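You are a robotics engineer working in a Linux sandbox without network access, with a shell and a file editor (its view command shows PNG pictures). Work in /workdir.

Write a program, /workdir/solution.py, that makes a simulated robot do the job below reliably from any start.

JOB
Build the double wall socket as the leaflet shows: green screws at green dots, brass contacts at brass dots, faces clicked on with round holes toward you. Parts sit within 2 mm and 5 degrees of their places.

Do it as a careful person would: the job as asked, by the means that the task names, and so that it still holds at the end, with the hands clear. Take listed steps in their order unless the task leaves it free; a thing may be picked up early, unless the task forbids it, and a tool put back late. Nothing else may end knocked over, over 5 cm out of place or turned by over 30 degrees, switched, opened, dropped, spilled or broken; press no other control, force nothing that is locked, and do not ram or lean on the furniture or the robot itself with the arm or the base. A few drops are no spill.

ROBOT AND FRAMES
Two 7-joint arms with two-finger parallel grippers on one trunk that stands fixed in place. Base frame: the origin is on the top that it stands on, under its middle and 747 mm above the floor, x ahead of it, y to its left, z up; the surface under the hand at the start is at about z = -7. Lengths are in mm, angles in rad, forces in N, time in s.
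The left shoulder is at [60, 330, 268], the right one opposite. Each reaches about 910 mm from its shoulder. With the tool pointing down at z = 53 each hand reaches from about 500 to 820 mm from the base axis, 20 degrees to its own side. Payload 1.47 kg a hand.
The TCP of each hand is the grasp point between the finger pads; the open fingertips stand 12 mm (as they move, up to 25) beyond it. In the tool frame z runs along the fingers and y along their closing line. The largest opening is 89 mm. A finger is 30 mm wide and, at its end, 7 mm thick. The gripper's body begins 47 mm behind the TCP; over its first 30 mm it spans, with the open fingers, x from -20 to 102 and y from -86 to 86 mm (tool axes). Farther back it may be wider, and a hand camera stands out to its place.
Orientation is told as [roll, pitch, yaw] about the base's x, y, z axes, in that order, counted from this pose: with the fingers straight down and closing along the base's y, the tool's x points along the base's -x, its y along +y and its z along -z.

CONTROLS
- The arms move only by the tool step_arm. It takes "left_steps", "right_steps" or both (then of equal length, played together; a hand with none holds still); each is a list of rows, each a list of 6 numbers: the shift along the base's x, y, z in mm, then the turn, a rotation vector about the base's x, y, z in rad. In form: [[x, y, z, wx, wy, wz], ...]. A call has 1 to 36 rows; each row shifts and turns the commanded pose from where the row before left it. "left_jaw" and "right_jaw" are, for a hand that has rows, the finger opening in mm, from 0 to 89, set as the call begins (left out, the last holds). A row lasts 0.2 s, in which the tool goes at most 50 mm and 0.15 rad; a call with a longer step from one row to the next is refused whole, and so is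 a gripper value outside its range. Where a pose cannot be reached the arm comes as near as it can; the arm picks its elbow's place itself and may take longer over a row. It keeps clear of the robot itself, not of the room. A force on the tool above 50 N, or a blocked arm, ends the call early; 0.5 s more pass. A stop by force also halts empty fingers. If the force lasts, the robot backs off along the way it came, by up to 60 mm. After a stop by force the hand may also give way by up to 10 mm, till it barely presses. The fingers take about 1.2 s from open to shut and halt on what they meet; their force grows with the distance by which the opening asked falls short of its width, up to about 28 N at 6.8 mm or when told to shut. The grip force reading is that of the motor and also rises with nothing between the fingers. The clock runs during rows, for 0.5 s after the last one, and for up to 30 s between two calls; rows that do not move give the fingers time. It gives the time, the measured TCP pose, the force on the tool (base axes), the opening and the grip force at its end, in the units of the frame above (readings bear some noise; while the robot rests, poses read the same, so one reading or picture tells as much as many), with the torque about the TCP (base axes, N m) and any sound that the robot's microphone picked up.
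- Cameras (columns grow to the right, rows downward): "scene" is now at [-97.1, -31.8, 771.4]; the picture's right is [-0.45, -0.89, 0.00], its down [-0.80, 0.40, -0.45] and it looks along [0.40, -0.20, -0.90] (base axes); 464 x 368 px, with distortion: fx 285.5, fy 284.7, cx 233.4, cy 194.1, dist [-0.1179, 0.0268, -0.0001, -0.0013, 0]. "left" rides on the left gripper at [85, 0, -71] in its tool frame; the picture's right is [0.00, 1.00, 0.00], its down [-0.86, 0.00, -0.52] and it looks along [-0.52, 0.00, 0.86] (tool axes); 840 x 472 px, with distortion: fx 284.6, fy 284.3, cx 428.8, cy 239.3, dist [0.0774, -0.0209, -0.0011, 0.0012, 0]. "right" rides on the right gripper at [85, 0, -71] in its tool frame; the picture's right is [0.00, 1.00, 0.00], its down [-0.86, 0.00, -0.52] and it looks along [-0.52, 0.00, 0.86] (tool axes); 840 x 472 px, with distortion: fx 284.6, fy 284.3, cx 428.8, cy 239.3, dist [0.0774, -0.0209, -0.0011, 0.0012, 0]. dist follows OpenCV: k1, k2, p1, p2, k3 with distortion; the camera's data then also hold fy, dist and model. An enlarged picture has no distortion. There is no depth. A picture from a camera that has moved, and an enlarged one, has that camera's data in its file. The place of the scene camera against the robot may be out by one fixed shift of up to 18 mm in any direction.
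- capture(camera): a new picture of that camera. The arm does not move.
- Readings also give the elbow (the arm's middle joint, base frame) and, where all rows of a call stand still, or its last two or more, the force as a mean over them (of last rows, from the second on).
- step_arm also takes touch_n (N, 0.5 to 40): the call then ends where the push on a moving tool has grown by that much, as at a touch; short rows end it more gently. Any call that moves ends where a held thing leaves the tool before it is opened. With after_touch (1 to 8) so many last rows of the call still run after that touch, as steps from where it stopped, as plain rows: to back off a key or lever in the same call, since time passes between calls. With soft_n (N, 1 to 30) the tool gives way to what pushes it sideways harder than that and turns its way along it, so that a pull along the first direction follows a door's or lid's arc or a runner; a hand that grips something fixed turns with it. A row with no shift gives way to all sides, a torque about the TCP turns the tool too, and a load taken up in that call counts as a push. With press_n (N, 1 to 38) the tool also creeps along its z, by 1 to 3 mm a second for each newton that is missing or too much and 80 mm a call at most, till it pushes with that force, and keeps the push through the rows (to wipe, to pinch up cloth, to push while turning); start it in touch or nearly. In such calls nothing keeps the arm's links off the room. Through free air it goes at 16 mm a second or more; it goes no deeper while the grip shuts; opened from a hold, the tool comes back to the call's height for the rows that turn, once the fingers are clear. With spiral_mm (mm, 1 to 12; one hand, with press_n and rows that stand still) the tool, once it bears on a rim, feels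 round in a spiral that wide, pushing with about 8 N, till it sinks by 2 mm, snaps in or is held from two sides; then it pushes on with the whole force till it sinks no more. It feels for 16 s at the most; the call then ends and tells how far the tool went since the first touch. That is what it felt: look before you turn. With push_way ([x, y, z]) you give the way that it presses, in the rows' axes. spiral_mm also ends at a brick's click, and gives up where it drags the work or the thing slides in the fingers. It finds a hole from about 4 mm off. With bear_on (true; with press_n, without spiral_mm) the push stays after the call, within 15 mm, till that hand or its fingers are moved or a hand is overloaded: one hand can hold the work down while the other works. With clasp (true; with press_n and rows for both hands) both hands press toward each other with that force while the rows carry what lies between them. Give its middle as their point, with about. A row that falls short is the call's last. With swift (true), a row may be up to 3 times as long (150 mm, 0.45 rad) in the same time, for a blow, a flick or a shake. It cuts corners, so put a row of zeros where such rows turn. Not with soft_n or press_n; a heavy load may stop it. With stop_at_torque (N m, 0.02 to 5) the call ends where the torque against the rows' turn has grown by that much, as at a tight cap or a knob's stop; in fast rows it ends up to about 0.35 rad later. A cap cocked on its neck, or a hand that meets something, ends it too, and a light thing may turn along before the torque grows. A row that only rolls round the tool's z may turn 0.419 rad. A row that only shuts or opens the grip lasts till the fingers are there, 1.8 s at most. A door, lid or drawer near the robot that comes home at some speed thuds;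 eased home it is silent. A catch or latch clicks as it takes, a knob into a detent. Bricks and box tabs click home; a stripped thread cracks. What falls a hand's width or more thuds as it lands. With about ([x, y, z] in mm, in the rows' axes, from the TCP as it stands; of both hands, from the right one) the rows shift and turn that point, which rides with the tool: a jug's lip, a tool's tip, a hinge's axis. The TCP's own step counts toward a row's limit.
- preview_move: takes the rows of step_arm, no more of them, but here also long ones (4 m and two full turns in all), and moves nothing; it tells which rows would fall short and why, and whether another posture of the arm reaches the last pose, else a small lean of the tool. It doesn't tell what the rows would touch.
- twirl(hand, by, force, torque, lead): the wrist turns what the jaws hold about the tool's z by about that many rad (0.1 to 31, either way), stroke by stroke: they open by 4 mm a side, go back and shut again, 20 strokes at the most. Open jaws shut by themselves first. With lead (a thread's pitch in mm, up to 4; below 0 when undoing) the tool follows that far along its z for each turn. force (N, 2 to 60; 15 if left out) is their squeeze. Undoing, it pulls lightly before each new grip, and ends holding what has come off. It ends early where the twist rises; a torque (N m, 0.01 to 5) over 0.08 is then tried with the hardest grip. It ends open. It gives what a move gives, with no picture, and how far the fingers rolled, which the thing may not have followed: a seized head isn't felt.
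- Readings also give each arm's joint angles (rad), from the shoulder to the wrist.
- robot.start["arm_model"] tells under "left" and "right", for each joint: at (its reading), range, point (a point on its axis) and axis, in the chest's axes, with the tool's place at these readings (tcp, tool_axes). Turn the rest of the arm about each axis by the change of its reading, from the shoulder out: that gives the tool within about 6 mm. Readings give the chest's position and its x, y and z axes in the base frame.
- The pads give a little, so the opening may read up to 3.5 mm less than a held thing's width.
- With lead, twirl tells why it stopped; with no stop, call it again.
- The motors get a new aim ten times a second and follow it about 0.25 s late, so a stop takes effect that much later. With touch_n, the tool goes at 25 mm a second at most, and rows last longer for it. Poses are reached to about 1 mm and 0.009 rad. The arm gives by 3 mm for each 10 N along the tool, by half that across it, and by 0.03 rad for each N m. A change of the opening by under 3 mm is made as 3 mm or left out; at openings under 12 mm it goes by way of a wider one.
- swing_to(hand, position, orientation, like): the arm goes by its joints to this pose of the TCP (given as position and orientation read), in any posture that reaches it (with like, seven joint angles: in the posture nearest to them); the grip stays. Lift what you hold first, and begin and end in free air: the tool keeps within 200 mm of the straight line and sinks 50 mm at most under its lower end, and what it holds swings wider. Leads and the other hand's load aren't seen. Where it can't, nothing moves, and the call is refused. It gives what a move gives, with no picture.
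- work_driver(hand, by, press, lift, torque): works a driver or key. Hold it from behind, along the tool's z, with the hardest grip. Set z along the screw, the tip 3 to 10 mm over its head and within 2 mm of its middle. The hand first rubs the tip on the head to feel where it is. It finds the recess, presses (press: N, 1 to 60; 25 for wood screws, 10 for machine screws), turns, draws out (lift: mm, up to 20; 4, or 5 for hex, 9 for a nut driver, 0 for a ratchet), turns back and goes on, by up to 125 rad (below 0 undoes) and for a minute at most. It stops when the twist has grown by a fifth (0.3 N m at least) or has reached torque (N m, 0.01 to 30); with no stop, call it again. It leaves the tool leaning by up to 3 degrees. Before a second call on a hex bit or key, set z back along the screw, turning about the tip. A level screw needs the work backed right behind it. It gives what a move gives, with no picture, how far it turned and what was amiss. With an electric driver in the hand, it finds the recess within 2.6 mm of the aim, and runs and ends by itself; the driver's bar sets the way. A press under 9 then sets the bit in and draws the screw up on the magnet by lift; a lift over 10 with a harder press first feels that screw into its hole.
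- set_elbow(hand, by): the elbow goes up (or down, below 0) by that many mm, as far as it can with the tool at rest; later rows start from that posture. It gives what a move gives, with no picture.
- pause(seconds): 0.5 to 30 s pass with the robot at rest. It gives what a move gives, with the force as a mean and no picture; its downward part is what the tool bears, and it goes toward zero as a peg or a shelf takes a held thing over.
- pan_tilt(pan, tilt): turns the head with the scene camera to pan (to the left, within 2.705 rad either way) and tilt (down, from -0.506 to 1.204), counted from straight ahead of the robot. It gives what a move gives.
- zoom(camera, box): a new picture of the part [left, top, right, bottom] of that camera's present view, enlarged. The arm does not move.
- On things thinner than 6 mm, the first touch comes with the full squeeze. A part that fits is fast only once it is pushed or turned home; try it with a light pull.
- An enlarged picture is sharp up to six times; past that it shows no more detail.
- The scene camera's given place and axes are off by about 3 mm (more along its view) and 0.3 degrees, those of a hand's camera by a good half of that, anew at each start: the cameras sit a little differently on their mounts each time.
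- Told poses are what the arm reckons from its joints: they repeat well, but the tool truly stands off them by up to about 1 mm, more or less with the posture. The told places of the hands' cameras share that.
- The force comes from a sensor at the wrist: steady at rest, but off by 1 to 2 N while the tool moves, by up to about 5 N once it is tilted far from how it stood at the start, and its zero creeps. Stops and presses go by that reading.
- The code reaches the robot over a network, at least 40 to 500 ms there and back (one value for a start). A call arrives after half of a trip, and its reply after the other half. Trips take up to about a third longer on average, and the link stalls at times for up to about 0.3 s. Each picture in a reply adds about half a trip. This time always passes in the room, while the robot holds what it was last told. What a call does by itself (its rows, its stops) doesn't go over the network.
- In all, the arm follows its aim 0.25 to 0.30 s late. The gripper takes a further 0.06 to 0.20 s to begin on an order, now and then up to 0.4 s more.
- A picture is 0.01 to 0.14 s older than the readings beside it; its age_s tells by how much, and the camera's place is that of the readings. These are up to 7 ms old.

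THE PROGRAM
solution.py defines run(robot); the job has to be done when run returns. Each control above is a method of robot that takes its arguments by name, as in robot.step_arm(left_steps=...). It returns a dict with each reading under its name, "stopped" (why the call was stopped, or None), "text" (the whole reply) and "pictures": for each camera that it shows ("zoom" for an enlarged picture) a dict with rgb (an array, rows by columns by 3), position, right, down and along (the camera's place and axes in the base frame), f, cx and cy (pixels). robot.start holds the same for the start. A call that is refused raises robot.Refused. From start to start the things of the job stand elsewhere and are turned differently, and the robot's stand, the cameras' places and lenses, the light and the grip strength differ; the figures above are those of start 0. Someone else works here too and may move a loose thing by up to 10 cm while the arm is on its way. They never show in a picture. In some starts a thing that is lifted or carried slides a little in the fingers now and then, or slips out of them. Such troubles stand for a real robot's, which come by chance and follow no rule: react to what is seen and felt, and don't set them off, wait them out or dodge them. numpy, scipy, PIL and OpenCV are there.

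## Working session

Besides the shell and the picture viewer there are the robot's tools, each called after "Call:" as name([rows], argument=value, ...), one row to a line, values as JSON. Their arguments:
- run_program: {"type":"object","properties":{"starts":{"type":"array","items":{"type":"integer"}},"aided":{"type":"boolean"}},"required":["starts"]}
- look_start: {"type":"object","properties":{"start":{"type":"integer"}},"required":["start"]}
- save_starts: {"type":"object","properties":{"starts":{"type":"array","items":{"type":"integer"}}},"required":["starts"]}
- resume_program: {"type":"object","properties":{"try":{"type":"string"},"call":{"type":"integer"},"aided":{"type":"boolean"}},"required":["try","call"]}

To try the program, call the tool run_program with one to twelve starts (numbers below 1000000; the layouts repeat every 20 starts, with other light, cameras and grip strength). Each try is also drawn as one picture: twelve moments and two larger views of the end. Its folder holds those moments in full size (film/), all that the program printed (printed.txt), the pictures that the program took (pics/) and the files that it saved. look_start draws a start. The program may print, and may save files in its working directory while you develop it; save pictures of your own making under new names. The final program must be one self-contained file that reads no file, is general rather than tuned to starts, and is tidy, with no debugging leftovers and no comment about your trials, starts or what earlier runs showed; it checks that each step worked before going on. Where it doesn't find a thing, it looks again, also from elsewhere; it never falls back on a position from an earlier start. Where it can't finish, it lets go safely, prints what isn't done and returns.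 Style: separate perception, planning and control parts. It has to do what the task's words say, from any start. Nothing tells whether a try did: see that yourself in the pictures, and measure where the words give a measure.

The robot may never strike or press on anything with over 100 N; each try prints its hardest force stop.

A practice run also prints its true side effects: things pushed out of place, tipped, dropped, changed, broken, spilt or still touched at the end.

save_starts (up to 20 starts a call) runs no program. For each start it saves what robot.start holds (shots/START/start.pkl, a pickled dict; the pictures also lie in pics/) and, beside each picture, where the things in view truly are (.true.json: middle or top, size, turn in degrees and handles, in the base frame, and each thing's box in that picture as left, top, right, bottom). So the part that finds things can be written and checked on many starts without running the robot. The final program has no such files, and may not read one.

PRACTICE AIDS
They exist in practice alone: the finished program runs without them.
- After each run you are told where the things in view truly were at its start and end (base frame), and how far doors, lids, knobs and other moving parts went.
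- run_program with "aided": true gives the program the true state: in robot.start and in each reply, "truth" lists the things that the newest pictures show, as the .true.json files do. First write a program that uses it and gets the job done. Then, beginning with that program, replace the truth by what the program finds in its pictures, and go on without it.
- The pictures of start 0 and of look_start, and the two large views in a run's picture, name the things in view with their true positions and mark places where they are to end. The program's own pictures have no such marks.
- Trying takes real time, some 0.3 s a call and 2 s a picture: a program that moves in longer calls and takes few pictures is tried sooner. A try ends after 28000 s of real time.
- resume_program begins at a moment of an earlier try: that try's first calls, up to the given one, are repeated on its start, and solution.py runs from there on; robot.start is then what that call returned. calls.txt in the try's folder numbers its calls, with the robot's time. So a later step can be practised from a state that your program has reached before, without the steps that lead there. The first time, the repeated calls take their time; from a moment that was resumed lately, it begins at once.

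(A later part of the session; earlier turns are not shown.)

```bash
cd /workdir/dev; cat src/00_head* src/10_models*
```

```text
"""Builds the double wall socket with two arms.

The file has five parts: geometry, part models, perception, planning and control, followed by the job itself.
Lengths are in mm and angles in rad. A pose is a 4 x 4 matrix in the base frame unless its name says otherwise.
"""
import itertools
from collections import Counter
from contextlib import suppress
from dataclasses import dataclass, field, replace
from functools import cached_property, lru_cache

import cv2
import numpy as np
from scipy.spatial import ConvexHull
from scipy.spatial.transform import Rotation

# ======================================================================================================================
# Geometry
# ======================================================================================================================

PI = np.pi
UP = np.array([0.0, 0.0, 1.0])
HALF_TURN = np.diag([-1.0, -1.0, 1.0, 1.0])


def pose(shift=(0, 0, 0), turn=(0, 0, 0)):
    """The pose with this origin and this rotation vector."""
    result = np.eye(4)
    result[:3, :3] = cv2.Rodrigues(np.array(turn, float))[0]
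    result[:3, 3] = shift
    return result


def flat_pose(place, yaw):
    return pose(place, (0, 0, yaw))


def frame_of(place, axes):
    """The pose with this origin whose x, y and z axes are, as nearly as can be, the three given."""
    return pose(place, Rotation.from_matrix(np.array(axes, float).T).as_rotvec())


def inverse(frame):
    return np.linalg.inv(frame)


def apply(frame, points):
    return np.asarray(points, float) @ frame[:3, :3].T + frame[:3, 3]


def origin(frame):
    return frame[:3, 3].copy()


def shifted(frame, shift):
    """The frame moved by a shift given in base axes."""
    return pose(shift) @ frame


def raised(frame, height):
    return shifted(frame, UP * height)


def at_height(frame, height):
    return raised(frame, height - frame[2, 3])


def yaw_of(frame):
    return np.arctan2(frame[1, 0], frame[0, 0])


def tilt_of(frame):
    return np.arccos(np.clip(frame[2, 2], -1, 1))


def turn_between(first, second):
    """The shortest rotation vector, in base axes, from one frame's attitude to another's."""
    return Rotation.from_matrix(second[:3, :3] @ first[:3, :3].T).as_rotvec()


def twist_of(frame):
    """A frame's origin and rotation vector as six numbers."""
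    return np.r_[origin(frame), turn_between(np.eye(4), frame)]


def gap(first, second):
    """Distance and angle between two frames."""
    return np.linalg.norm(origin(second) - origin(first)), np.linalg.norm(turn_between(first, second))


def level_gap(first, second):
    """The distance between points as seen from above."""
    return np.linalg.norm(np.asarray(first)[..., :2] - np.asarray(second)[..., :2], axis=-1)


def wrap(angle):
    return (angle + PI) % (2 * PI) - PI


def unit(vectors):
    vectors = np.asarray(vectors, float)
    return vectors / np.maximum(np.linalg.norm(vectors, axis=-1, keepdims=True), 1e-9)


def block(xs, ys, zs):
    """The corners of a box; a single number stands for the span from minus to plus that number."""
    return np.array(list(itertools.product(*[(-s, s) if np.isscalar(s) else s for s in (xs, ys, zs)])), float)


def prism(outline, axis, span):
    """The corners of a convex outline drawn out along one axis."""
    return np.vstack([np.insert(np.array(outline, float), axis, end, axis=1) for end in span])


def bevelled(xs, ys, zs, bevels):
    """The corners of a box whose top edges at low x, high x, low y and high y are cut back at 45 degrees."""
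    layers = [block(xs, ys, [zs[0]])]
    for depth in sorted({0.0, *bevels}):
        cut = np.maximum(np.array(bevels) - depth, 0)
        layers.append(block((xs[0] + cut[0], xs[1] - cut[1]), (ys[0] + cut[2], ys[1] - cut[3]), [zs[1] - depth]))
    return np.vstack(layers)


def mirrored(items, axis):
    flip = np.where(np.arange(3) == axis, -1.0, 1.0)
    return [*items, *[item * flip for item in items]]


def ring(centre, radii):
    angles = np.linspace(0, 2 * PI, 21)
    return np.array(centre) + np.c_[np.c_[np.cos(angles), np.sin(angles)] * radii, 0 * angles]


def rectangle(centre, half_x, half_y):
    return np.array(centre) + np.array([[1, 1, 0], [-1, 1, 0], [-1, -1, 0], [1, -1, 0], [1, 1, 0]]) * [half_x, half_y, 0]


class Shape:
    """A rigid thing made of convex solids, with lines (prints, holes) on its surface."""

    def __init__(self, solids, marks=(), spacing=2.0, fewest=1):
        self.solids, self.marks = solids, marks
        self.spacing, self.fewest = spacing, fewest  # of the points on each line
        self.corners = np.vstack(solids)
        self.hulls = [ConvexHull(solid) for solid in solids]
        faces = [np.unique(hull.equations.round(5), axis=0) for hull in self.hulls]
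        most = max(map(len, faces))
        self.planes = np.array([np.resize(planes, (most, 4)) for planes in faces], np.float32)
        self.middle = (self.corners.min(0) + self.corners.max(0)) / 2
        self.radius = np.linalg.norm(self.corners - self.middle, axis=1).max()

    def heights(self, points):
        """Signed distances (solid, face, point) of points over the faces."""
        return self.planes[..., :3] @ np.asarray(points, np.float32).T + self.planes[..., 3:]

    def distance(self, points):
        """A lower bound on each point's distance from the shape; negative inside."""
        return self.heights(points).max(1).min(0)

    def hides(self, eye, points):
        """For each point, whether the shape lies between it and the eye (both in the shape's frame)."""
        near, far = self.heights(points) + 0.04, self.heights([eye]) + 0.04
        crossing = near / np.where(near == far, 1e-6, near - far)
        enter = np.where(near > 0, np.where(far > 0, 2, crossing), 0).max(1)
        leave = np.where((near <= 0) & (far > 0), crossing, 1).min(1)
        return (enter < leave).any(0)

    def creases(self):
        for solid, hull in zip(self.solids, self.hulls):
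            for face, neighbours in enumerate(hull.neighbors):
                for apex, other in enumerate(neighbours):
                    if face < other and hull.equations[face, :3] @ hull.equations[other, :3] < 0.9:
                        yield solid[np.delete(hull.simplices[face], apex)]

    def sample(self, segments):
        points, tangents = [np.empty((0, 3))], [np.empty((0, 3))]
        for start, end in segments:
            count = max(self.fewest, round(np.linalg.norm(end - start) / self.spacing))
            points.append(start + np.outer((np.arange(count) + 0.5) / count, end - start))
            tangents.append(np.tile(unit(end - start), (count, 1)))
        return np.vstack(points), np.vstack(tangents)

    @cached_property
    def surface(self):
        """Points spread evenly over the outside, and the normals there."""
        triangles = np.vstack([solid[hull.simplices] for solid, hull in zip(self.solids, self.hulls)])
        normals = np.vstack([hull.equations[:, :3] for hull in self.hulls])
        areas = np.linalg.norm(np.cross(triangles[:, 1] - triangles[:, 0], triangles[:, 2] - triangles[:, 0]), axis=1)
        random = np.random.default_rng(0)
        chosen = random.choice(len(areas), 3000, p=areas / areas.sum())
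        points = (triangles[chosen] * random.dirichlet((1, 1, 1), 3000)[..., None]).sum(1)
        outside = self.distance(points + 0.05 * normals[chosen]) > 0
        return points[outside], normals[chosen][outside]

    @cached_property
    def edges(self):
        """Points and tangents along every line that a camera can see; seams between flush solids are left out."""
        points, tangents = self.sample(self.creases())
        side = unit(np.cross(tangents, [0.31, 0.53, 0.79]))
        inside = np.mean([self.distance(points + 0.1 * (side * np.cos(a) + np.cross(tangents, side) * np.sin(a))) < 0
                          for a in np.arange(24) * PI / 12], axis=0)
        keep = np.flatnonzero((np.abs(inside - 0.5) > 0.06) & (inside < 0.95))
        keep = keep[np.unique(points[keep].round(1), axis=0, return_index=True)[1]]
        printed = self.sample(pair for mark in self.marks for pair in zip(mark, mark[1:]))
        return np.vstack([points[keep], printed[0]]), np.vstack([tangents[keep], printed[1]])

# ======================================================================================================================
# Part models. Each has its origin under its middle and, when built in, the axes of the jig: x along the nests.
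# ======================================================================================================================

NESTS = (26.0, -26.0)
TRAY_SLOTS = (45.0, 15.0, -15.0, -45.0)
GREEN_DOTS = [(8.0, y - 16.82, 0.33) for y in NESTS]
BRASS_DOT = (0.0, 11.28, 15.92)
ROUND_HOLES = [(-23.0, 0.0, 18.56), (7.0, 0.0, 18.56)]


def jig_shape():
    post = prism([(34.52, 0), (34.52, 15.74), (36.43, 18.96), (57.05, 18.96), (57.05, 0)], 1, (-20.56, 20.56))
    ear_guide = prism([(17.14, 18.96), (17.14, 21.24), (19.14, 24.25), (20.56, 24.25), (20.56, 18.96)], 0, (41, 57.05))
    back_guide = prism([(17.65, 0), (17.65, 6.12), (19.62, 9.21), (21.56, 9.21), (21.56, 0)], 0, (18, 34.52))
    pad = block((18, 34.52), (9.05, 17.65), (0, 1.6))
    nest = mirrored([post, *mirrored([ear_guide, back_guide, pad], 1)], 0)
    return Shape([block(65.5, 61.5, (-12, 0)), *[solid + [0, y, 0] for y in NESTS for solid in nest]],
                 [ring(dot, 4.14) for dot in GREEN_DOTS], 2.5)


def tray_shape():
    spacers = [bevelled((-16.1, 16.1), (y + 2.35, end), (0, 6), (0, 0, 1.1, bevel))
               for y, end, bevel in ((-15, 12.65, 1.1), (15, 42.65, 1.1), (45, 56.9, 0))]
    return Shape([block(31.6, 62, (-5.8, 0)), spacers[0], *mirrored(spacers[1:], 1)], spacing=2.5)


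def bracket_shape():
    sheet = (19.42, 20.4)
    neck = [(x, side * y) for x, y in [(34.5, 6.6), (35.5, 7.6), (40.2, 7.9), (45.5, 5.1), (50.8, 2.9)] for side in (1, -1)]
    ear = [(50.8, 2.9), (53, 5.07), (53, 13.6), (52.1, 15.7), (50, 16.6), (45.2, 16.6), (43.1, 15.7), (42.2, 13.6),
           (42.2, 9.3), (49.5, 3)]
    end = [block((32.4, 33.38), 5.82, (0, 20.4)), block((33.38, 34.5), 5.82, sheet), prism(neck, 2, sheet),
           *mirrored([prism(ear, 2, sheet)], 1)]
    tab = [block((3.87, 12.08), (-10.33, -5.82), (0, 0.98)), block((3.87, 12.08), (-11.31, -10.33), (0, 11.26))]
    hexagon = np.array([(np.sin(angle), np.cos(angle)) for angle in np.arange(6) * PI / 3])
    screw_head = prism(hexagon * 3.28 + [8, 6.72], 1, (-14.88, -11.31))
    holes = [ring((41.4, 0, 19.9), (2, 3.1)), *mirrored([ring((47.8, 11.6, 19.9), 1.9)], 1)]
    return Shape([block(32.4, 5.82, (0, 0.98)), *mirrored(end, 0), *tab, screw_head], mirrored(holes, 0))


def back_shape():
    body, rim, b = (0, 12.81), (12.81, 15.82), 1.02
    ends = mirrored([block((24.61, 31.62), 7.71, body), bevelled((24.61, 29.5), (-7.71, 7.71), rim, (b, b, 0, 0))], 0)
    middle = [block(24.61, 7.71, (0, 3.92)), bevelled((-24.61, 24.61), (-3.08, 3.08), (3.92, 15.82), (0, 0, b, b))]
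    dotted_side = [block(31.62, (7.71, 17.03), body), bevelled((-29.5, 29.5), (7.71, 14.88), rim, (b, b, b, b))]
    notched_side = [block(31.62, (-9.55, -7.71), body), bevelled((-29.5, 29.5), (-9.55, -7.71), rim, (0, 0, 0, b)),
                    *[block(xs, (-17.03, -9.55), body) for xs in ((-31.62, 2.81), (13.14, 31.62))],
                    *[bevelled(xs, (-14.88, -9.55), rim, (b, b, b, 0)) for xs in ((-29.5, 2.81), (13.14, 29.5))]]
    return Shape([*ends, *middle, *dotted_side, *notched_side], [ring(BRASS_DOT, 2.06)])


def contact_shape():
    side = [block(24, (1.42, 2.03), (0, 11.4)), *mirrored([block((12.2, 24), (0.56, 2.03), (11.25, 17.4))], 0)]
    return Shape([block(24, 1.42, (0, 0.6)), *mirrored(side, 1)], spacing=2.0, fewest=2)


def face_shape():
    slots = [rectangle(np.add(hole, (10.5, y, 0)), length, 1.1) for hole in ROUND_HOLES
             for y, length in ((6.3, 4.4), (-6.3, 3.5))]
    return Shape([block(31.63, 17.04, (0, 11.86)), bevelled((-29.05, 29.05), (-14.52, 14.52), (11.86, 18.46), [1.03] * 4)],
                 [*slots, *[ring(hole, 2.7) for hole in ROUND_HOLES], rectangle((0, 0, -0.1), 30.1, 15.5)])


def plate_shape():
    sheet = (0, 5.0)
    side = [(end * x, y) for x, y in [(58, 41.39), (58, 55.6), (56.7, 58.7), (53.6, 60)] for end in (1, -1)]
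    return Shape([block(29.91, 10.7, sheet), *mirrored([block((29.91, 58), 41.39, sheet)], 0),
                  *mirrored([prism(side, 2, sheet)], 1)], spacing=3.0)


@dataclass(frozen=True)
class Site:
    """A box on a part, two opposite sides of which the pads can take."""
    centre: tuple
    half: tuple
    axis: int  # the fingers close along this axis of the part


@dataclass(frozen=True)
class Handling:
    """How a part is held and built in."""
    sites: tuple  # where it can be held; it is built in by the first
    tip_height: float  # of the fingertips over its underside
    spare: float  # how much wider than the part the fingers come down
    release: float  # how far over its seat it is let go, unless it touches before
    guided: float  # from this height over its seat it finds its way alone
    slides: tuple = (0,)  # how far from the middle of the first site it may be held


@dataclass(frozen=True, eq=False)
class Kind:
    name: str
    shape: Shape
    tone: str  # the colour class that its surface has in any light
    proof: str  # the colour class that tells it from things of like shape
    mark: tuple = None  # colour class and places of what tells one end from the other
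    handling: Handling = None
    clarity: float = 1.0  # how well its lines show in a picture


def box_sites(half, top):
    """The sites of a box-like part: across it, along it, and from its top to its underside."""
    body = (0, 0, half[2])
    return Site(body, half, 1), Site(body, half, 0), Site((0, 0, top / 2), (*half[:2], top / 2), 2)


BRACKET_SITES = (Site((8, -12.6, 6.7), (3, 2.3, 3), 1), Site((0, 0, 0.5), (30, 5.8, 0.5), 1),
                 *[Site((x, 0, 19.9), (3, 16.6, 0.5), 1) for x in (47.5, -47.5)],
                 *[Site((8, -10.8, 5.6), (4.1, 1.5, 5.6), axis) for axis in (0, 2)],
                 Site((0, 0, 9.7), (33.4, 5.8, 9.7), 0))
PLATE_SITES = (Site((0, 0, 2.5), (29, 10.7, 2.5), 1), *[Site((0, y, 2.5), (29, 9.3, 2.5), 1) for y in (50.7, -50.7)])

JIG = Kind("jig", jig_shape(), "grey", "grey", ("green", GREEN_DOTS))
TRAY = Kind("tray", tray_shape(), "warm", "warm", clarity=0.72)
BRACKET = Kind("bracket", bracket_shape(), "brass", "warm", ("green", [(8, -13.5, 7.5), (8, -7, 7)]),
               Handling(BRACKET_SITES, tip_height=2, spare=16, release=0.6, guided=2.2))
BACK = Kind("back", back_shape(), "dark", "dark", ("warm", [BRASS_DOT]),
            Handling(box_sites((31.6, 17, 6.4), 15.8), tip_height=2.5, spare=10, release=0.8, guided=4), clarity=0.8)
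BRASS = Kind("brass contact", contact_shape(), "brass", "golden", None,
             Handling(box_sites((24, 2, 8.75), 17.5), tip_height=10, spare=12, release=4, guided=7))
TINNED = Kind("tinned contact", BRASS.shape, "plain", "silver", None,
              replace(BRASS.handling, tip_height=11.5, release=8.6, guided=10))
FACE = Kind("face", face_shape(), "light", "light", ("dark", ROUND_HOLES),
            Handling(box_sites((31.6, 17, 5.9), 18.5), tip_height=2, spare=10, release=-2, guided=3.2, slides=(0, 10, -10)))
PLATE = Kind("wall plate", plate_shape(), "light", "light", None,
             Handling(PLATE_SITES, tip_height=0.6, spare=14, release=2, guided=9.5, slides=(0, 12, -12)))
CONTACTS = (BRASS, TINNED)

# A leaflet leans back on its stand; the origin is the middle of its lower edge.
LEAFLET = Shape([prism([(0, 0), (146, 265), (193, 0)], 1, (-210, 210))])
JIG_SPACE = Shape([block(57, 48, (-12, 33))])  # what the jig and the socket in it take up
WALL = Shape([block((0, 500), 2000, (-100, 1500))])


@dataclass(frozen=True)
class Step:
    kind: Kind
    seat: tuple  # the part's origin in the jig's frame
    guides: tuple  # the kinds of the parts that it has to fit into or over


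# The leaflet's steps, in their order.
STEPS = [*[Step(kind, (0, nest + y, z), guides)
           for kind, y, z, guides in [(BRACKET, 0, 0, (JIG,)), (BACK, 0, 1.5, (JIG, BRACKET)), (BRASS, 5.4, 5.4, (BACK,)),
                                      (TINNED, -5.4, 5.4, (BACK,)), (FACE, 0, 14.65, (BRACKET, BACK))] for nest in NESTS],
         Step(PLATE, (0, 0, 26.5), (FACE,))]
KIT = {JIG: 1, TRAY: 1, PLATE: 1, BRACKET: 2, BACK: 2, FACE: 2, BRASS: 2, TINNED: 2}

FINGER_SKIN = pose((0, 0, -1.0))  # the fingers look this much shorter than they feel


def tip_reach(opening):
    """How far the fingertips stand beyond the TCP; they swing on links."""
    return np.sqrt(55.0 ** 2 - (opening / 2 - 8.93) ** 2) - 29.7


def rounded(half_width, top, bottom, radius):
    """The outline of a rectangle with rounded corners."""
    corner = [(half_width - radius * a, radius * b) for a, b in ((1, 0), (0.293, 0.293), (0, 1))]
    return [(side * x, end + way * z) for x, z in corner for side in (1, -1) for end, way in ((top, 1), (bottom, -1))]


@lru_cache(maxsize=64)
def finger_shape(opening, with_links=True):
    """Both fingers in the tool frame."""
    finger = [prism(rounded(14.7, -38.05, -0.85, 2.9), 1, (0, 2.1)), prism(rounded(15.45, -38.1, 0, 2.3), 1, (2.1, 7.1)),
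              block(7.5, (7.1, 14), (-45, -10.8))]
    if with_links:
        finger.append(np.vstack([block(17, (3, 22), [-36]), block(17, (0, 50), [-75])]))
    return Shape(mirrored([solid + [0, opening / 2, tip_reach(opening)] for solid in finger], 1), spacing=1.2)
```

```bash
cd /workdir/dev; cat lib.py; cat ls.sh lq.sh; ls ../runs | tail -12; ls ../runs/036*120*
```

```text
import glob,pickle,sys,time
for _f in sorted(glob.glob('/workdir/dev/src/*.py')): exec(compile(open(_f).read(),_f,'exec'))
np.set_printoptions(precision=2,suppress=True,linewidth=170)
def overlay(view,items,screens=(),zoom=1,crop=None,gain=1):
    im=np.clip(view.rgb[...,::-1]*gain,0,255).astype(np.uint8);off=np.zeros(2)
    if crop:
        uv=view.project(apply(items[0][1],items[0][0].corners));c=(uv.min(0)+uv.max(0))/2;zoom=min(np.array(crop)/(np.ptp(uv,axis=0)+20));off=np.array(crop)/2-c*zoom
    im=cv2.warpAffine(im,np.c_[np.eye(2)*zoom,off],crop or (int(im.shape[1]*zoom),int(im.shape[0]*zoom)),flags=cv2.INTER_CUBIC)
    for (sh,T),col in zip(items,itertools.cycle([(0,0,255),(0,255,0),(255,0,255),(0,255,255)])):
        P=apply(T,sh.edges[0]);P=P[view.sees(P,[*screens,*items])]
        for p in view.project(P)*zoom+off: cv2.circle(im,(int(p[0]*16),int(p[1]*16)),12,col,-1,cv2.LINE_AA,4)
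    return im
def grid(ims,cols,out):
    ims=list(ims)
    while len(ims)%cols: ims.append(ims[0]*0)
    cv2.imwrite('/workdir/view/'+out,np.vstack([np.hstack(ims[i:i+cols]) for i in range(0,len(ims),cols)]))
def six(T): return np.r_[origin(T),np.degrees(Rotation.from_matrix(T[:3,:3]).as_euler('xyz'))]
def V(d):
    return View(dict(rgb=cv2.imdecode(d['jpg'],1),f=d['f'],cx=d['c'][0],cy=d['c'][1]),d['camera'],[(finger_shape(d['opening']),d['tool'])])
def bgr(v,size=None):
    im=v.rgb[...,::-1].astype(np.uint8);return cv2.resize(im,size,interpolation=cv2.INTER_AREA) if size else im.copy()
KINDS={k.name:k for k in KIT}
def load(run):
    return pickle.load(open(sorted(glob.glob(f'/workdir/runs/*{run}/views.pkl'))[-1],'rb'))
def bench_of(o,i=-1):
    b=Bench();d=o[i];b.table=d['table'];b.things=[Thing(KINDS[n],p,STEPS[s] if type(s) is int else None) for n,p,s in d['things']]
    for e in o[:i%len(o)+1]:
        if e['f']<400 and e['tool'][2,3]>120: b.note_surroundings(V(e))
    return b
_st=pickle.load(open('/workdir/shots/0/start.pkl','rb'));CH={h:Chain(_st,h) for h in('left','right')}
def show(o,i,size=(840,475),things=None,gain=1):
    d=o[i];v=V(d);th=things if things is not None else [(KINDS[n].shape,p) for n,p,s in o[min(i+1,len(o)-1)]['things']]
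    im=cv2.resize(overlay(v,th,gain=gain),size,interpolation=cv2.INTER_AREA);cv2.putText(im,str(i),(5,20),0,.7,(0,255,255),2);return im
def drops():
    out=[]
    for r in sorted(glob.glob('/workdir/runs/019_*')):
        o=pickle.load(open(r+'/views.pkl','rb'))
        for d in pickle.load(open(r+'/drops.pkl','rb')): out.append(dict(d,o=o,run=r[-2:]))
    return out
#!/bin/bash
# one line per take / slip / setback: ls.sh run [tail count]
grep -E "SLIP|>take|!take|>install|!install|<survey|>recover|!insert|!lay_down|<misfit the|!misfit|!stage there|REFUSED" /workdir/runs/*$1/log.txt | grep -v "test drop" | sed -E 's/\.[0-9]+//g; s/  +/ /g; s/, /,/g; s/the commanded pose.*//; s/leaflets.*//; s/ contact//g' | cut -c1-${W:-170} | tail -${2:-1000}
#!/bin/bash
# terse log: lq.sh run pattern before after
grep -v "  fit \|looks \|>swing\|settle\|>feel\|measure_\|>let_go\|<travel True\|>confirm\|identify\|misfit\|look_round\|!stage\|>free_hand\|!travel\|!insert\|  p \[\|secure\|press_on" /workdir/runs/*$1/log.txt | awk '/PREVIEW/{n++; if(n>1) next} !/PREVIEW/{n=0} {print}' | grep -m${5:-1} -B$3 -A$4 "$2" | sed -E 's/(\.[0-9])[0-9]/\1/g; s/  +/ /g; s/the commanded pose.*//' | cut -c1-${W:-210}
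035_start115
035_start117
035_start118
035_start119
036_start120
036_start121
036_start122
036_start123
036_start124
036_start125
036_start126
036_start127
calls.txt
film
film.png
log.txt
pics
printed.txt
solution.py
views.pkl
```

```bash
cd /workdir/dev; cat src/50_grasp* src/60_control*
```

```text
PITCHES = np.radians([0, 15, -15, 25, -25, 35, -35, 45, -45, 55, -55, 64, -64])  # of the fingers about their closing line
SLIDES = (0, 5.5, -5.5, 11, -11, 18, -18)  # of the fingers along a site


@dataclass
class Grasp:
    tool: np.ndarray
    width: float  # of the part between the pads
    opening: float  # with which the fingers come down
    cost: float


@lru_cache(maxsize=64)
def finger_points(opening):
    fingers = finger_shape(opening)
    return np.vstack([fingers.corners, fingers.sample(fingers.creases())[0][::4]])


def finger_clearance(tool, opening, bodies):
    fingers, points = finger_shape(opening), apply(tool, finger_points(opening))
    return min((min(shape.distance(apply(inverse(place), points)).min(),
                    fingers.distance(apply(inverse(tool) @ place, shape.corners)).min()) for shape, place in bodies),
               default=np.inf)


def hold_on(thing, site, tool):
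    """How well the pads hold a site: by the area that they cover of it, and by how near that is to its centre."""
    shares = np.linspace(-0.95, 0.95, 20)
    points = np.insert(np.array(list(itertools.product(shares, shares))), site.axis, 0, axis=1) * site.half
    local = apply(inverse(tool) @ thing.pose, points + site.centre)
    covered = (np.abs(local[:, 0]) < 14) & (local[:, 2] < tip_reach(2 * site.half[site.axis]) - 1)
    if not covered.any():
        return 0.0
    area = covered.mean() * 4 * np.prod(np.delete(site.half, site.axis))
    return area / (area + 30) / (1 + np.linalg.norm(points[covered].mean(0)) / 20)


def site_poses(thing, site, heights):
    """Tool poses with a site between the pads, each with its pitch from the steepest way down."""
    centre, bottom = apply(thing.pose, site.centre), thing.corners[:, 2].min()
    tips = finger_shape(2 * site.half[site.axis], False).corners
    for side, pitch in itertools.product((1, -1), PITCHES):
        closing = side * thing.pose[:3, site.axis]
        along = unit(np.cross(UP, closing))
        tool = frame_of(centre, [along, closing, np.cross(along, closing)]) @ pose(turn=(0, pitch, 0))
        tool = tool @ pose((np.clip(14 * pitch, -10, 10), 0, -20))
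        for slide, height in itertools.product(SLIDES, heights):
            yield shifted(tool, slide * along + UP * (bottom + height - apply(tool, tips)[:, 2].min())), pitch


def fitting_poses(thing):
    """The tool poses square on a part, from which it can be built in."""
    handling = thing.kind.handling
    site = handling.sites[0]
    height = handling.tip_height + tip_reach(2 * site.half[1] + 6)
    return [(thing.pose @ tool_pose((slide, site.centre[1], height), yaw), 0.0) for slide in handling.slides for yaw in (0, PI)]


def is_steep(tool):
    """Whether the fingers point down far enough, and close levelly enough, to work on the table."""
    return tool[2, 2] < -0.4 and tool[2, 0] > -0.55 and abs(tool[2, 1]) < 0.7


def grasps(bench, thing, site, poses):
    """Those of the tool poses at which the fingers have room and find a hold."""
    width, room = 2 * site.half[site.axis], bench.room()
    bodies = [thing.body, *bench.round(thing, thing.kind.shape.radius + 40)]
    for tool, pitch in poses:
        hold = hold_on(thing, site, tool)
        if hold < 0.1 or not is_steep(tool):
            continue
        openings = [width + spare for spare in (thing.kind.handling.spare, 7, 4.5)]
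        clearance, opening = max((min(finger_clearance(tool, opening, bodies), 1.5), opening) for opening in openings)
        sweep = min(finger_clearance(tool, width + spare, [thing.body]) for spare in (3, 7)) if clearance > -0.3 else -1
        if sweep > -0.3:
            tips = [(x, side * (opening / 2 + y), 25) for x in range(-15, 16, 5) for y in (2, 7) for side in (1, -1)]
            crowded = np.mean(room(apply(tool, tips)) < 0) - 0.3 * clearance + ramp(sweep, 1.3, 0)
            lever = level_gap(apply(tool, (0, 0, 20)), thing.middle)
            yield Grasp(tool, width, opening, abs(pitch) - 2 * hold + crowded + lever / 100)


def miss_cost(bench, hand, tool):
    """How much a grasp has in common with those that have failed: the hand, the place and the attitude."""
    return sum((hand == other) + np.less(gap(tool, miss), (5, 0.1)) @ [3, 1.5] for other, miss in bench.misses)


def reach_cost(bench, chain, tool):
    """How cramped it is for the arm to work at this pose and to stand back from it; infinite where it can't."""
    cost = 0.0
    for place in [tool, raised(tool, HEADROOM), backed_off(tool, HEADROOM)][:2 if tool[2, 2] < -0.99 else 3]:
        if np.isfinite(cost):
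            cost = max(cost, posture_cost(bench, chain, chain.natural(place)))
    return cost


def seat_pose(bench, step):
    """Where a step's part has to go: its seat in the jig, shifted and turned as the parts that guide it are."""
    offsets = [(0, 0, 0)] if JIG in step.guides else []
    for thing in bench.built_in():
        if thing.kind in step.guides and abs(thing.step.seat[1] - step.seat[1]) < 30:
            offset = inverse(bench.jig.pose @ pose(thing.step.seat)) @ thing.pose
            offsets.append((*offset[:2, 3], yaw_of(offset)))
    x, y, yaw = np.mean(offsets, axis=0)
    return bench.jig.pose @ flat_pose(np.add(step.seat, (x, y, 0)), yaw)


def lies_in(thing, seat):
    """Whether a part lies about as it has to in its seat."""
    return np.less(gap(thing.pose, seat), (4, 0.1)).all()


@dataclass
class Move:
    hand: str
    thing: Thing
    grasp: Grasp
    targets: list  # the poses in which the thing may be left, the best first
    cost: float


def fitting_moves(bench, chains, thing, seat):
    """The ways to carry a part straight to its seat; chains names the hands, the one at work first."""
    for grasp in grasps(bench, thing, thing.kind.handling.sites[0], fitting_poses(thing)):
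        for rank, (hand, chain) in enumerate(chains.items()):
            cost = sum(reach_cost(bench, chain, tool) for tool in (grasp.tool, seat @ inverse(thing.pose) @ grasp.tool))
            if np.isfinite(cost):
                yield Move(hand, thing, grasp, [seat], cost + grasp.cost + 0.6 * rank)


def free_spots(bench, chains, thing):
    """Places on the bare table with room for this thing and the hand, well apart and the handiest first."""
    points = bench.grid[::5, ::5].reshape(-1, 3) + UP * bench.table
    radius = thing.kind.shape.radius
    room = np.min([bench.room()(points),
                   *[other.plan_gaps(points) - 18 for other in bench.things if other is not thing]], axis=0)
    elbow_room = np.min([level_gap(points, (0, 0)), *[level_gap(points, chain.base) for chain in chains.values()],
                         bench.tall_distance(points) + 60], axis=0)
    cost = (0.5 * level_gap(points, thing.middle) + 0.5 * level_gap(points, bench.jig.middle)
            - 4 * np.minimum(room, radius + 25) - 5 * np.minimum(elbow_room, 230))
    cost[room < max(radius, 45)] = np.inf
    spots = []
    while np.isfinite(cost.min()) and len(spots) < 6:
        spots.append(points[cost.argmin()])
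        cost[level_gap(points, spots[-1]) < 70] = np.inf
    return spots


def resting_places(bench, shape, rest, spots):
    """Poses in which a shape lies on a given side at these spots."""
    return [flat_pose(place, yaw_of(bench.jig.pose) + turn) @ resting_poses(shape)[rest] for place in spots for turn in TURNS]


def within_reach(bench, chain, grip, width, targets):
    """The best few of a thing's resting places, all on the same side, in which the arm can leave it with this grip.

    Each comes after its cost.
    """
    for target in targets[:1]:
        tool = target @ inverse(grip)
        fall = bench.table - apply(tool, finger_shape(width, False).corners)[:, 2].min()
        if fall > (1 if tilt_of(target) < 0.1 else 5) or not is_steep(tool):
            return []
    return cheapest(targets, [reach_cost(bench, chain, target @ inverse(grip)) for target in targets])[:8]


def cheapest(places, costs):
    """Those places that aren't cramped, each after its cost and the cheapest first; earlier ones are favoured."""
    return sorted(((cost + 0.03 * rank, place) for rank, (cost, place) in enumerate(zip(costs, places)) if cost < CRAMPED),
                  key=lambda item: item[0])


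def onward_cost(bench, chains, thing, seat):
    """What it takes to build in a part that lies so or, if it lies on its side, to lean a hand over it to right it.

    A contact lies so low that the hand has to lean as far as it can.
    """
    if nearest_rest(*thing.body) == UPRIGHT:
        return min((move.cost for move in fitting_moves(bench, chains, thing, seat)), default=np.inf)
    top = thing.pose[:3, 2]
    angle, turn = (PITCHES.max(), 0) if thing.kind in CONTACTS else (PI / 2 - PITCHES.max(), PI)
    tool = tool_pose(thing.middle, np.arctan2(top[1], top[0]) + turn, unit(np.cross(UP, top))[:2] * angle)
    tools = [shifted(tool @ pose((10, 0, -32)), error) for error in block(15, 15, [0])]
    return min(max(reach_cost(bench, chain, tool) for tool in tools) for chain in chains.values())


def all_grasps(bench, thing):
    """The grasps on all sites of a thing, however it lies."""
    sites = thing.kind.handling.sites
    heights = (0.8, 5, 10) if np.ptp(thing.corners[:, 2]) > 8 else (-0.1, 0.8)
    yield from grasps(bench, thing, sites[0], fitting_poses(thing))
    for site in sites:
        if abs(thing.pose[2, site.axis]) < 0.7:
            yield from grasps(bench, thing, site, site_poses(thing, site, heights))


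def staging_move(bench, chains, thing, seat):
    """The best way, if any, to lay a part handily on a free spot: easy to do, and as near upright as can be."""
    shape, spots = thing.kind.shape, free_spots(bench, chains, thing)

    @lru_cache(maxsize=None)
    def handy_places(rest):
        places = resting_places(bench, shape, rest, spots)
        costs = [onward_cost(bench, chains, Thing(thing.kind, place), seat) for place in places]
        return [place for _, place in cheapest(places, costs)]

    uprightness = np.array([lying[2, 2] for lying in resting_poses(shape)])
    idle = (uprightness < thing.pose[2, 2] + 0.1) * (onward_cost(bench, chains, thing, seat) < CRAMPED)
    plans, best = [], None
    for grasp, (rank, hand) in itertools.product(all_grasps(bench, thing), enumerate(chains)):
        cost = grasp.cost + 0.1 * rank + miss_cost(bench, hand, grasp.tool) + reach_cost(bench, chains[hand], grasp.tool)
        plans += [(cost + extra, hand, grasp, rest) for rest, extra in enumerate((4 + 3 * idle) * (1 - uprightness))]
    for cost, hand, grasp, rest in sorted(plans, key=lambda plan: plan[0]):
        if cost + 0.5 >= (best.cost if best else np.inf):
            break
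        ends = within_reach(bench, chains[hand], inverse(grasp.tool) @ thing.pose, grasp.width, handy_places(rest))
        cost += ends[0][0] + 1 / len(ends) if ends else np.inf
        if cost < (best.cost if best else np.inf):
            best = Move(hand, thing, grasp, [place for _, place in ends], cost)
    return best

# ======================================================================================================================
# Control
# ======================================================================================================================

class Setback(Exception):
    """A step went wrong in a way that another try may mend."""


class Arm:
    """Moves one arm, works its gripper and takes pictures with its camera."""

    def __init__(self, robot, bench, hand):
        self.robot, self.bench, self.hand = robot, bench, hand
        self.side = 1 if hand == "left" else -1
        self.chain = Chain(robot.start, hand)
        self.read(robot.start)
        self.aim = self.tool  # the commanded pose, on which the next rows build
        self.unloaded = self.force  # the force as last read in free air
        self.lens = robot.capture(camera=hand)["pictures"][hand]
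        self.mount = inverse(self.tool) @ camera_pose(self.lens)
        self.correction = np.eye(4)  # from the told to the true camera
        self.parked = self.calibrated = False

    def read(self, reply):
        def reading(name):
            return np.array(reply[f"{self.hand}_{name}"], float)

        self.tool = pose(reading("position"), Rotation.from_euler("xyz", reading("orientation")).as_rotvec()) @ DOWN
        self.angles, self.force, self.opening = reading("joint angles"), reading("ft_force"), float(reading("opening"))
        self.bench.snapped |= "snap" in str(reply.get("heard"))

    def rows(self, path):
        """The steps along a path, in whole tenths of a millimetre and thousandths of a radian, so that none is lost."""
        rows, reached = [], self.aim
        for goal in path:
            shift, turn = (origin(goal) - origin(reached)).round(1), turn_between(reached, goal).round(3)
            rows.append([*map(float, shift), *map(float, turn)])
            reached = pose(origin(reached) + shift, turn) @ shifted(reached, -origin(reached))
        return {f"{self.hand}_steps": rows}, reached

    def preview(self, path):
        """What the robot says of these poses; it names those that it would fall short of."""
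        path = path[::-1][::1 + len(path) // 36][::-1]
        try:
            return self.robot.preview_move(**self.rows(path)[0])["text"]
        except self.robot.Refused:
            return "would fall short"

    def step(self, path, **options):
        """Plays poses as rows and tells why they ended early, if they did."""
        for first in range(0, len(path), 36):
            (rows, reached), start = self.rows(path[first:first + 36]), self.aim
            reply = self.robot.step_arm(**rows, **options)
            self.read(reply)
            self.aim = reached
            if reply["stopped"]:
                way = unit(origin(self.aim) - origin(start))
                on_line = shifted(self.aim, way * (way @ (origin(self.tool) - origin(self.aim))))
                self.aim = on_line if "row's line" in reply["stopped"] and near(on_line, self.tool) else self.tool
                return reply["stopped"]
        return None

    def follow(self, path, step=35.0, turn_step=0.14):
        """Moves through free air."""
        poses = [tool for start, goal in zip([self.aim, *path], path) for tool in line(start, goal, step, turn_step)]
        for _ in range(3):
            stopped = self.step([*poses, path[-1]])
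            if stopped:
                raise Setback(stopped)
            if near(self.tool, self.aim):
                self.unloaded = self.force
                return
            self.aim = self.tool
            poses = line(self.aim, path[-1], step, turn_step)
        raise Setback(f"the {self.hand} arm falls short of a pose")

    def feel(self, *legs, force=4.0):
        """Moves along legs (goal, length of a row) until it touches something or can get no farther."""
        starts = [self.aim, *[goal for goal, _ in legs]]
        stopped = self.step([tool for start, (goal, step) in zip(starts, legs) for tool in line(start, goal, step, 0.03)],
                            touch_n=force)
        if stopped and "as was asked" not in stopped:
            raise Setback(stopped)
        if not stopped and not near(self.tool, self.aim):
            self.aim = self.tool

    def settle(self, goal):
        """Creeps to goal, and learns from where the tool ends how far the reckoned aim has drifted."""
        self.follow([goal], 1.0, 0.01)
        self.aim = shifted(self.aim, 0.5 * (origin(self.tool) - origin(self.aim)))

    def press(self, most, lowest=-np.inf):
        """From a touch, goes down step by step, giving way sideways, up to a force, a height or a snap."""
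        for _ in range(20):
            push = self.force - self.unloaded
            if self.bench.snapped or push[2] > most - 4 or self.tool[2, 3] < lowest:
                return
            self.step([shifted(self.aim, [*np.clip(0.22 * push[:2], -1, 1), -1.3])])

    def wait(self):
        self.step([self.aim] * 5)

    def set_jaw(self, opening):
        self.step([self.aim], **{f"{self.hand}_jaw": float(np.clip(opening, 0, 89))})

    def open_wide(self):
        if self.opening < 85:
            self.set_jaw(89)

    def swing(self, goal, like):
        orientation = Rotation.from_matrix((goal @ DOWN)[:3, :3]).as_euler("xyz")
        reply = self.robot.swing_to(hand=self.hand, position=origin(goal).tolist(), orientation=orientation.tolist(),
                                    like=like.tolist())
        self.read(reply)
        self.aim = self.tool
        if reply["stopped"]:
            raise Setback(reply["stopped"])

    def bend(self, router, like):
        """Swings into another posture at the same pose, unless it is about in it or there is no room."""
        if like is not None and np.abs(like - self.angles).max() > 0.25 and router.can_swing(self.angles, like):
            with suppress(self.robot.Refused):
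                self.swing(self.aim, like)

    def take_route(self, routes, step, then=()):
        """Follows the first of a few routes that the robot approves, with the poses to follow then; tells if it did."""
        for path, _ in itertools.islice(routes, 8):
            if "short" not in self.preview([*path, *then]):
                self.parked = False
                self.follow(path, step)
                return True
        return False

    def travel(self, goal, load=None, then=()):
        """Goes over the work to goal if that, and the poses to follow then, can be reached; tells whether it got there."""
        tips = finger_shape(self.opening, False).corners
        step, load = (46.0, tips) if load is None else (25.0, np.vstack([tips, load]))
        router, like = Router(self.bench, self.chain, load), self.chain.natural(goal)
        routes = (route for route in router.direct(self.angles, self.aim, goal)
                  if like is None or np.abs(route[1] - like)[:6].max() < 1.2)
        if self.take_route(routes, step, then):
            self.bend(router, like)
            return True
        for path, posture in router.approaches(goal):
            if self.take_route(router.winding(self.angles, self.aim, path[0]), step):
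                self.bend(router, posture)
                if self.take_route([(path, like)], step, then):
                    return True
                if any("no clear posture" in self.preview([tool]) for tool in (goal, *then)):
                    break
        return False

    def park(self):
        """Goes up and out to its own side, where it is out of the other arm's way."""
        goal = tool_pose((self.chain.base[0] + 60, self.chain.base[1] + self.side * 380, HIGH), -self.side * PI / 2)
        if not self.parked and not self.travel(goal):
            raise Setback(f"the {self.hand} arm finds no way to its side")
        self.parked = True

    def view(self, box=None):
        """An undistorted picture of the whole field of view, or of a box in it."""
        box = box or [0, 0, *self.lens["rgb"].shape[1::-1]]
        picture = self.robot.zoom(camera=self.hand, box=box)["pictures"]["zoom"]
        return View(picture, camera_pose(picture) @ self.correction, [(finger_shape(self.opening), self.tool)])

    def close_up(self, points, margin=0.0):
        """An enlarged picture that holds these points with a margin round them."""
        points = (points[:, None] + block(margin, margin, [0])).reshape(-1, 3)
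        return self.view(zoom_box(self.lens, apply(inverse(self.tool @ self.mount), points)))

    def calibrate(self):
        """Finds from the fingers' outlines how the camera truly sits on the gripper."""
        errors = []
        for opening in (30, 50, 70, 89):
            self.set_jaw(opening)
            self.step([self.aim])
            fingers = finger_shape(self.opening, False)
            view = self.close_up(apply(self.tool, fingers.corners))
            view.screens = []
            fit = fit_pose(view, fingers, Guess(self.tool, (2.5, 2.5, 2.5, 0.003, 0.003, 0.003)))
            if fit.support > 0.3:
                errors.append(twist_of(inverse(view.camera) @ self.tool @ FINGER_SKIN @ inverse(fit.pose) @ view.camera))
        if errors:
            self.correction = pose(*np.median(errors, axis=0).reshape(2, 3))
            self.mount = self.mount @ self.correction
            self.calibrated = True


class Team:
    """The two arms. One works while the other waits at its own side."""

    def __init__(self, robot, bench):
        self.arm, self.idle = [Arm(robot, bench, hand) for hand in ("left", "right")]

    @property
    def chains(self):
        return {arm.hand: arm.chain for arm in (self.arm, self.idle)}

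    def rise(self):
        """Lifts both hands over everything; the one that is nearer to the middle is to work first."""
        self.arm, self.idle = sorted((self.arm, self.idle), key=lambda arm: arm.side * arm.tool[1, 3])
        for arm in (self.arm, self.idle):
            with suppress(Setback):
                arm.follow([at_height(arm.aim, max(HIGH, arm.aim[2, 3]))])

    def use(self, hand):
        if hand != self.arm.hand:
            self.arm, self.idle = self.idle, self.arm
        self.idle.park()
        return self.arm


def near(first, second):
    """Whether two tool poses agree as well as the arm can hold a pose."""
    distance, angle = gap(first, second)
    return distance < 2.2 and angle < 0.022
```

```bash
cd /workdir/dev; export OMP_NUM_THREADS=1 OPENBLAS_NUM_THREADS=1; grep -n "SLIP" ../runs/036_start120/log.txt | tail -2; n=$(grep -n "SLIP" ../runs/036_start120/log.txt | tail -1 | cut -d: -f1); tail -n +$((n-6)) ../runs/036_start120/log.txt | grep -v "  fit \|look_round\|<travel\|swing" | sed -E 's/(\.[0-9])[0-9]/\1/g; s/  +/ /g' | cut -c1-150 | head -70
```

```text
2279: 616 1213.7 v237     SLIP
2442: 643 1257.6 v247     SLIP
 634 1241.7 v247 >settle [298.6, -41.4, 63.6, 178.5, 0.0, 95.0]
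 635 1243.9 v247 <settle None tool [299.5, -41.5, 63.4, 1.2, -0.1, -84.6] off [ 0.4 -0.0 -0.1] F [ 0.9 0.9 -1.6] o 29.3
 635 1243.9 v247 >feel . .
 636 1248.1 v247 <feel None tool [300.2, -41.2, 16.3, 1.2, -0.1, -84.6] off [0.3 0.0 0.0] F [ 1.1 0.6 -0.6] o 29.3
 638 1250.8 v247 >lay_down .
 638 1250.8 v247 >travel [290.4, 19.2, 67.9, -180.0, 2.0, -55.4] (56, 3) .
 643 1257.6 v247 SLIP
 643 1257.6 v247 !travel test drop 9
 643 1257.6 v247 !lay_down test drop 9
 643 1257.6 v247 !stage test drop 9
 643 1257.6 v247 >free_hand
 645 1261.0 v247 >recover brass contact [295.5 -10.6 44.4]
 646 1263.0 v247 >travel [295.5, -10.5, 160.6, 180.0, 0.0, 19.7]
 649 1265.1 v248 >identify brass contact@[211.4, -358.7, -2.9, -0.0, -0.0, 169.5] .
 650 1265.1 v249 <identify 0.0 brass contact@[211.4, -358.7, -2.9, -0.0, -0.0, 169.5]
 650 1265.1 v249 >identify brass contact@[216.8, -329.2, -2.8, -0.0, -0.0, 169.5] .
 651 1265.1 v250 <identify 0.0 brass contact@[216.8, -329.2, -2.8, -0.0, -0.0, 169.5]
 652 1265.1 v251 >identify brass contact@[304.0, -27.5, -4.3, -90.0, 0.0, 40.2] .
 653 1265.1 v252 looks brass contact 8.0 True s0.7 n155 brass:0.9 golden:0.5 table:0.0 mark 0.5
 653 1265.1 v252 looks brass contact 8.0 True s0.7 n155 brass:1.0 golden:0.5 table:0.0 mark 0.5
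 653 1265.1 v252 looks brass contact 8.1 True s0.7 n155 brass:1.0 golden:0.5 table:0.0 mark 0.5
 653 1265.1 v252 looks brass contact 9.0 True s0.7 n168 brass:0.9 golden:0.5 table:0.0 mark 0.5
 653 1265.1 v252 looks brass contact 5.9 True s0.6 n144 brass:0.9 golden:0.5 table:0.0 mark 0.5
 653 1265.1 v252 looks brass contact 5.9 True s0.6 n144 brass:0.9 golden:0.5 table:0.0 mark 0.5
 653 1265.1 v252 looks brass contact 5.9 True s0.6 n144 brass:0.9 golden:0.5 table:0.0 mark 0.5
 653 1265.1 v252 looks brass contact 5.9 True s0.6 n144 brass:0.9 golden:0.5 table:0.0 mark 0.5
 653 1265.1 v252 <identify 0.775697727020974 brass contact@[305.4, -26.8, -4.2, -84.9, 7.8, 38.7]
 653 1265.1 v252 >identify brass contact@[248.7, -111.4, -4.3, 90.0, 0.0, -108.3] .
 654 1265.1 v253 looks brass contact 7.4 True s0.7 n147 brass:0.9 golden:0.7 table:0.0 mark 0.5
 654 1265.1 v253 looks brass contact 7.5 True s0.7 n145 brass:0.9 golden:0.7 table:0.0 mark 0.5
 654 1265.1 v253 looks brass contact 5.8 True s0.6 n144 brass:0.9 golden:0.7 table:0.0 mark 0.5
 654 1265.1 v253 looks brass contact 7.0 True s0.6 n156 brass:0.9 golden:0.7 table:0.0 mark 0.5
 654 1265.1 v253 looks brass contact 7.0 True s0.6 n168 brass:0.9 golden:0.7 table:0.0 mark 0.5
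 654 1265.1 v253 looks brass contact 5.1 True s0.6 n144 brass:0.9 golden:0.7 table:0.0 mark 0.5
 654 1265.1 v253 looks brass contact 7.5 True s0.6 n180 brass:0.9 golden:0.7 table:0.0 mark 0.5
 654 1265.1 v253 looks brass contact 7.4 True s0.7 n145 brass:0.9 golden:0.7 table:0.0 mark 0.5
 654 1265.1 v253 <identify 0.655413068688679 brass contact@[252.8, -105.3, 2.5, -67.1, 26.1, 80.4]
 654 1265.1 v253 >identify brass contact@[252.2, -111.7, 13.6, 30.0, 0.0, 80.5] .
 655 1265.1 v254 looks brass contact 0.0 True s0.3 n205 brass:0.3 golden:0.1 table:0.0 mark 0.5
 655 1265.1 v254 looks brass contact 0.0 True s0.3 n180 brass:0.2 golden:0.1 table:0.0 mark 0.5
 655 1265.1 v254 <identify 0.0 brass contact@[252.2, -111.7, 13.6, 30.0, 0.0, 80.5]
 655 1265.1 v254 >identify brass contact@[247.7, -105.4, -4.6, 60.0, 0.0, 90.6] .
 656 1265.1 v255 looks brass contact 0.0 True s0.3 n195 brass:0.2 golden:0.2 table:0.3 mark 0.5
 656 1265.1 v255 <identify 0.0 brass contact@[247.7, -105.4, -4.6, 60.0, 0.0, 90.6]
 656 1265.1 v255 >identify brass contact@[278.8, -98.8, -4.6, 60.0, 0.0, -7.6] .
 657 1265.1 v256 looks brass contact 0.0 True s0.3 n156 brass:0.0 golden:0.0 table:0.3 mark 0.5
 657 1265.1 v256 looks brass contact 0.0 True s0.3 n132 brass:0.0 golden:0.0 table:0.3 mark 0.5
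 657 1265.1 v256 looks brass contact 0.0 True s0.3 n132 brass:0.0 golden:0.0 table:0.4 mark 0.5
 657 1265.1 v256 looks brass contact 0.0 True s0.3 n167 brass:0.0 golden:0.0 table:0.3 mark 0.5
 657 1265.1 v256 looks brass contact 0.0 True s0.3 n140 brass:0.0 golden:0.0 table:0.0 mark 0.5
 657 1265.1 v256 <identify 0.0 brass contact@[278.8, -98.8, -4.6, 60.0, 0.0, -7.6]
 657 1265.1 v256 >stage . [280.4, -151.5, 7.9, -0.0, 0.0, -10.8]
 657 1265.1 v256 >take right brass contact@[305.4, -26.8, -4.2, -84.9, 7.8, 38.7] tool[301.1, -21.4, 17.8, -5.0, -0.0, -141.9] w17.5 o29.5 c4.2 ->[292
 657 1265.1 v256 >travel [119.8, 709.8, 370.0, 180.0, 0.0, 90.0]
 662 1290.3 v256 >travel [303.9, -25.0, 69.8, -174.9, 0.0, 38.0]
 666 1302.2 v256 >confirm brass contact@[305.4, -26.8, -4.2, -84.9, 7.8, 38.7]
 666 1302.2 v256 >identify brass contact@[305.4, -26.8, -4.2, -84.9, 7.8, 38.7] .
 667 1302.2 v257 looks brass contact 5.7 True s0.6 n156 brass:0.9 golden:0.9 table:0.0 mark 0.5
 667 1302.2 v257 looks brass contact 7.6 True s0.7 n157 brass:0.9 golden:0.9 table:0.0 mark 0.5
 667 1302.2 v257 <identify 0.793154475679846 brass contact@[303.7, -29.4, -6.7, -89.7, -1.8, 38.0]
 667 1302.2 v257 <confirm None brass contact@[303.7, -29.4, -6.7, -89.7, -1.8, 38.0] table -9.4
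 667 1302.2 v257 !take a brass contact lies otherwise than planned for
 667 1302.2 v257 !stage a brass contact lies otherwise than planned for
 667 1302.2 v257 >free_hand
 669 1305.9 v257 >stage . [280.4, -151.5, 7.9, -0.0, 0.0, -10.8]
 669 1305.9 v257 >take left brass contact@[303.7, -29.4, -6.7, -89.7, -1.8, 38.0] tool[294.4, -18.5, 14.5, -1.8, 0.0, 128.0] w48 o60 c5.6 ->[328.4, 1.
 669 1305.9 v257 >travel [119.7, -710.1, 370.0, -180.0, 0.0, -90.0]
 673 1321.3 v257 >travel [293.1, -19.6, 66.5, -178.1, -0.0, -51.9]
 676 1331.1 v257 >confirm brass contact@[303.7, -29.4, -6.7, -89.7, -1.8, 38.0]
 676 1331.1 v257 >identify brass contact@[303.7, -29.4, -6.7, -89.7, -1.8, 38.0] .
```

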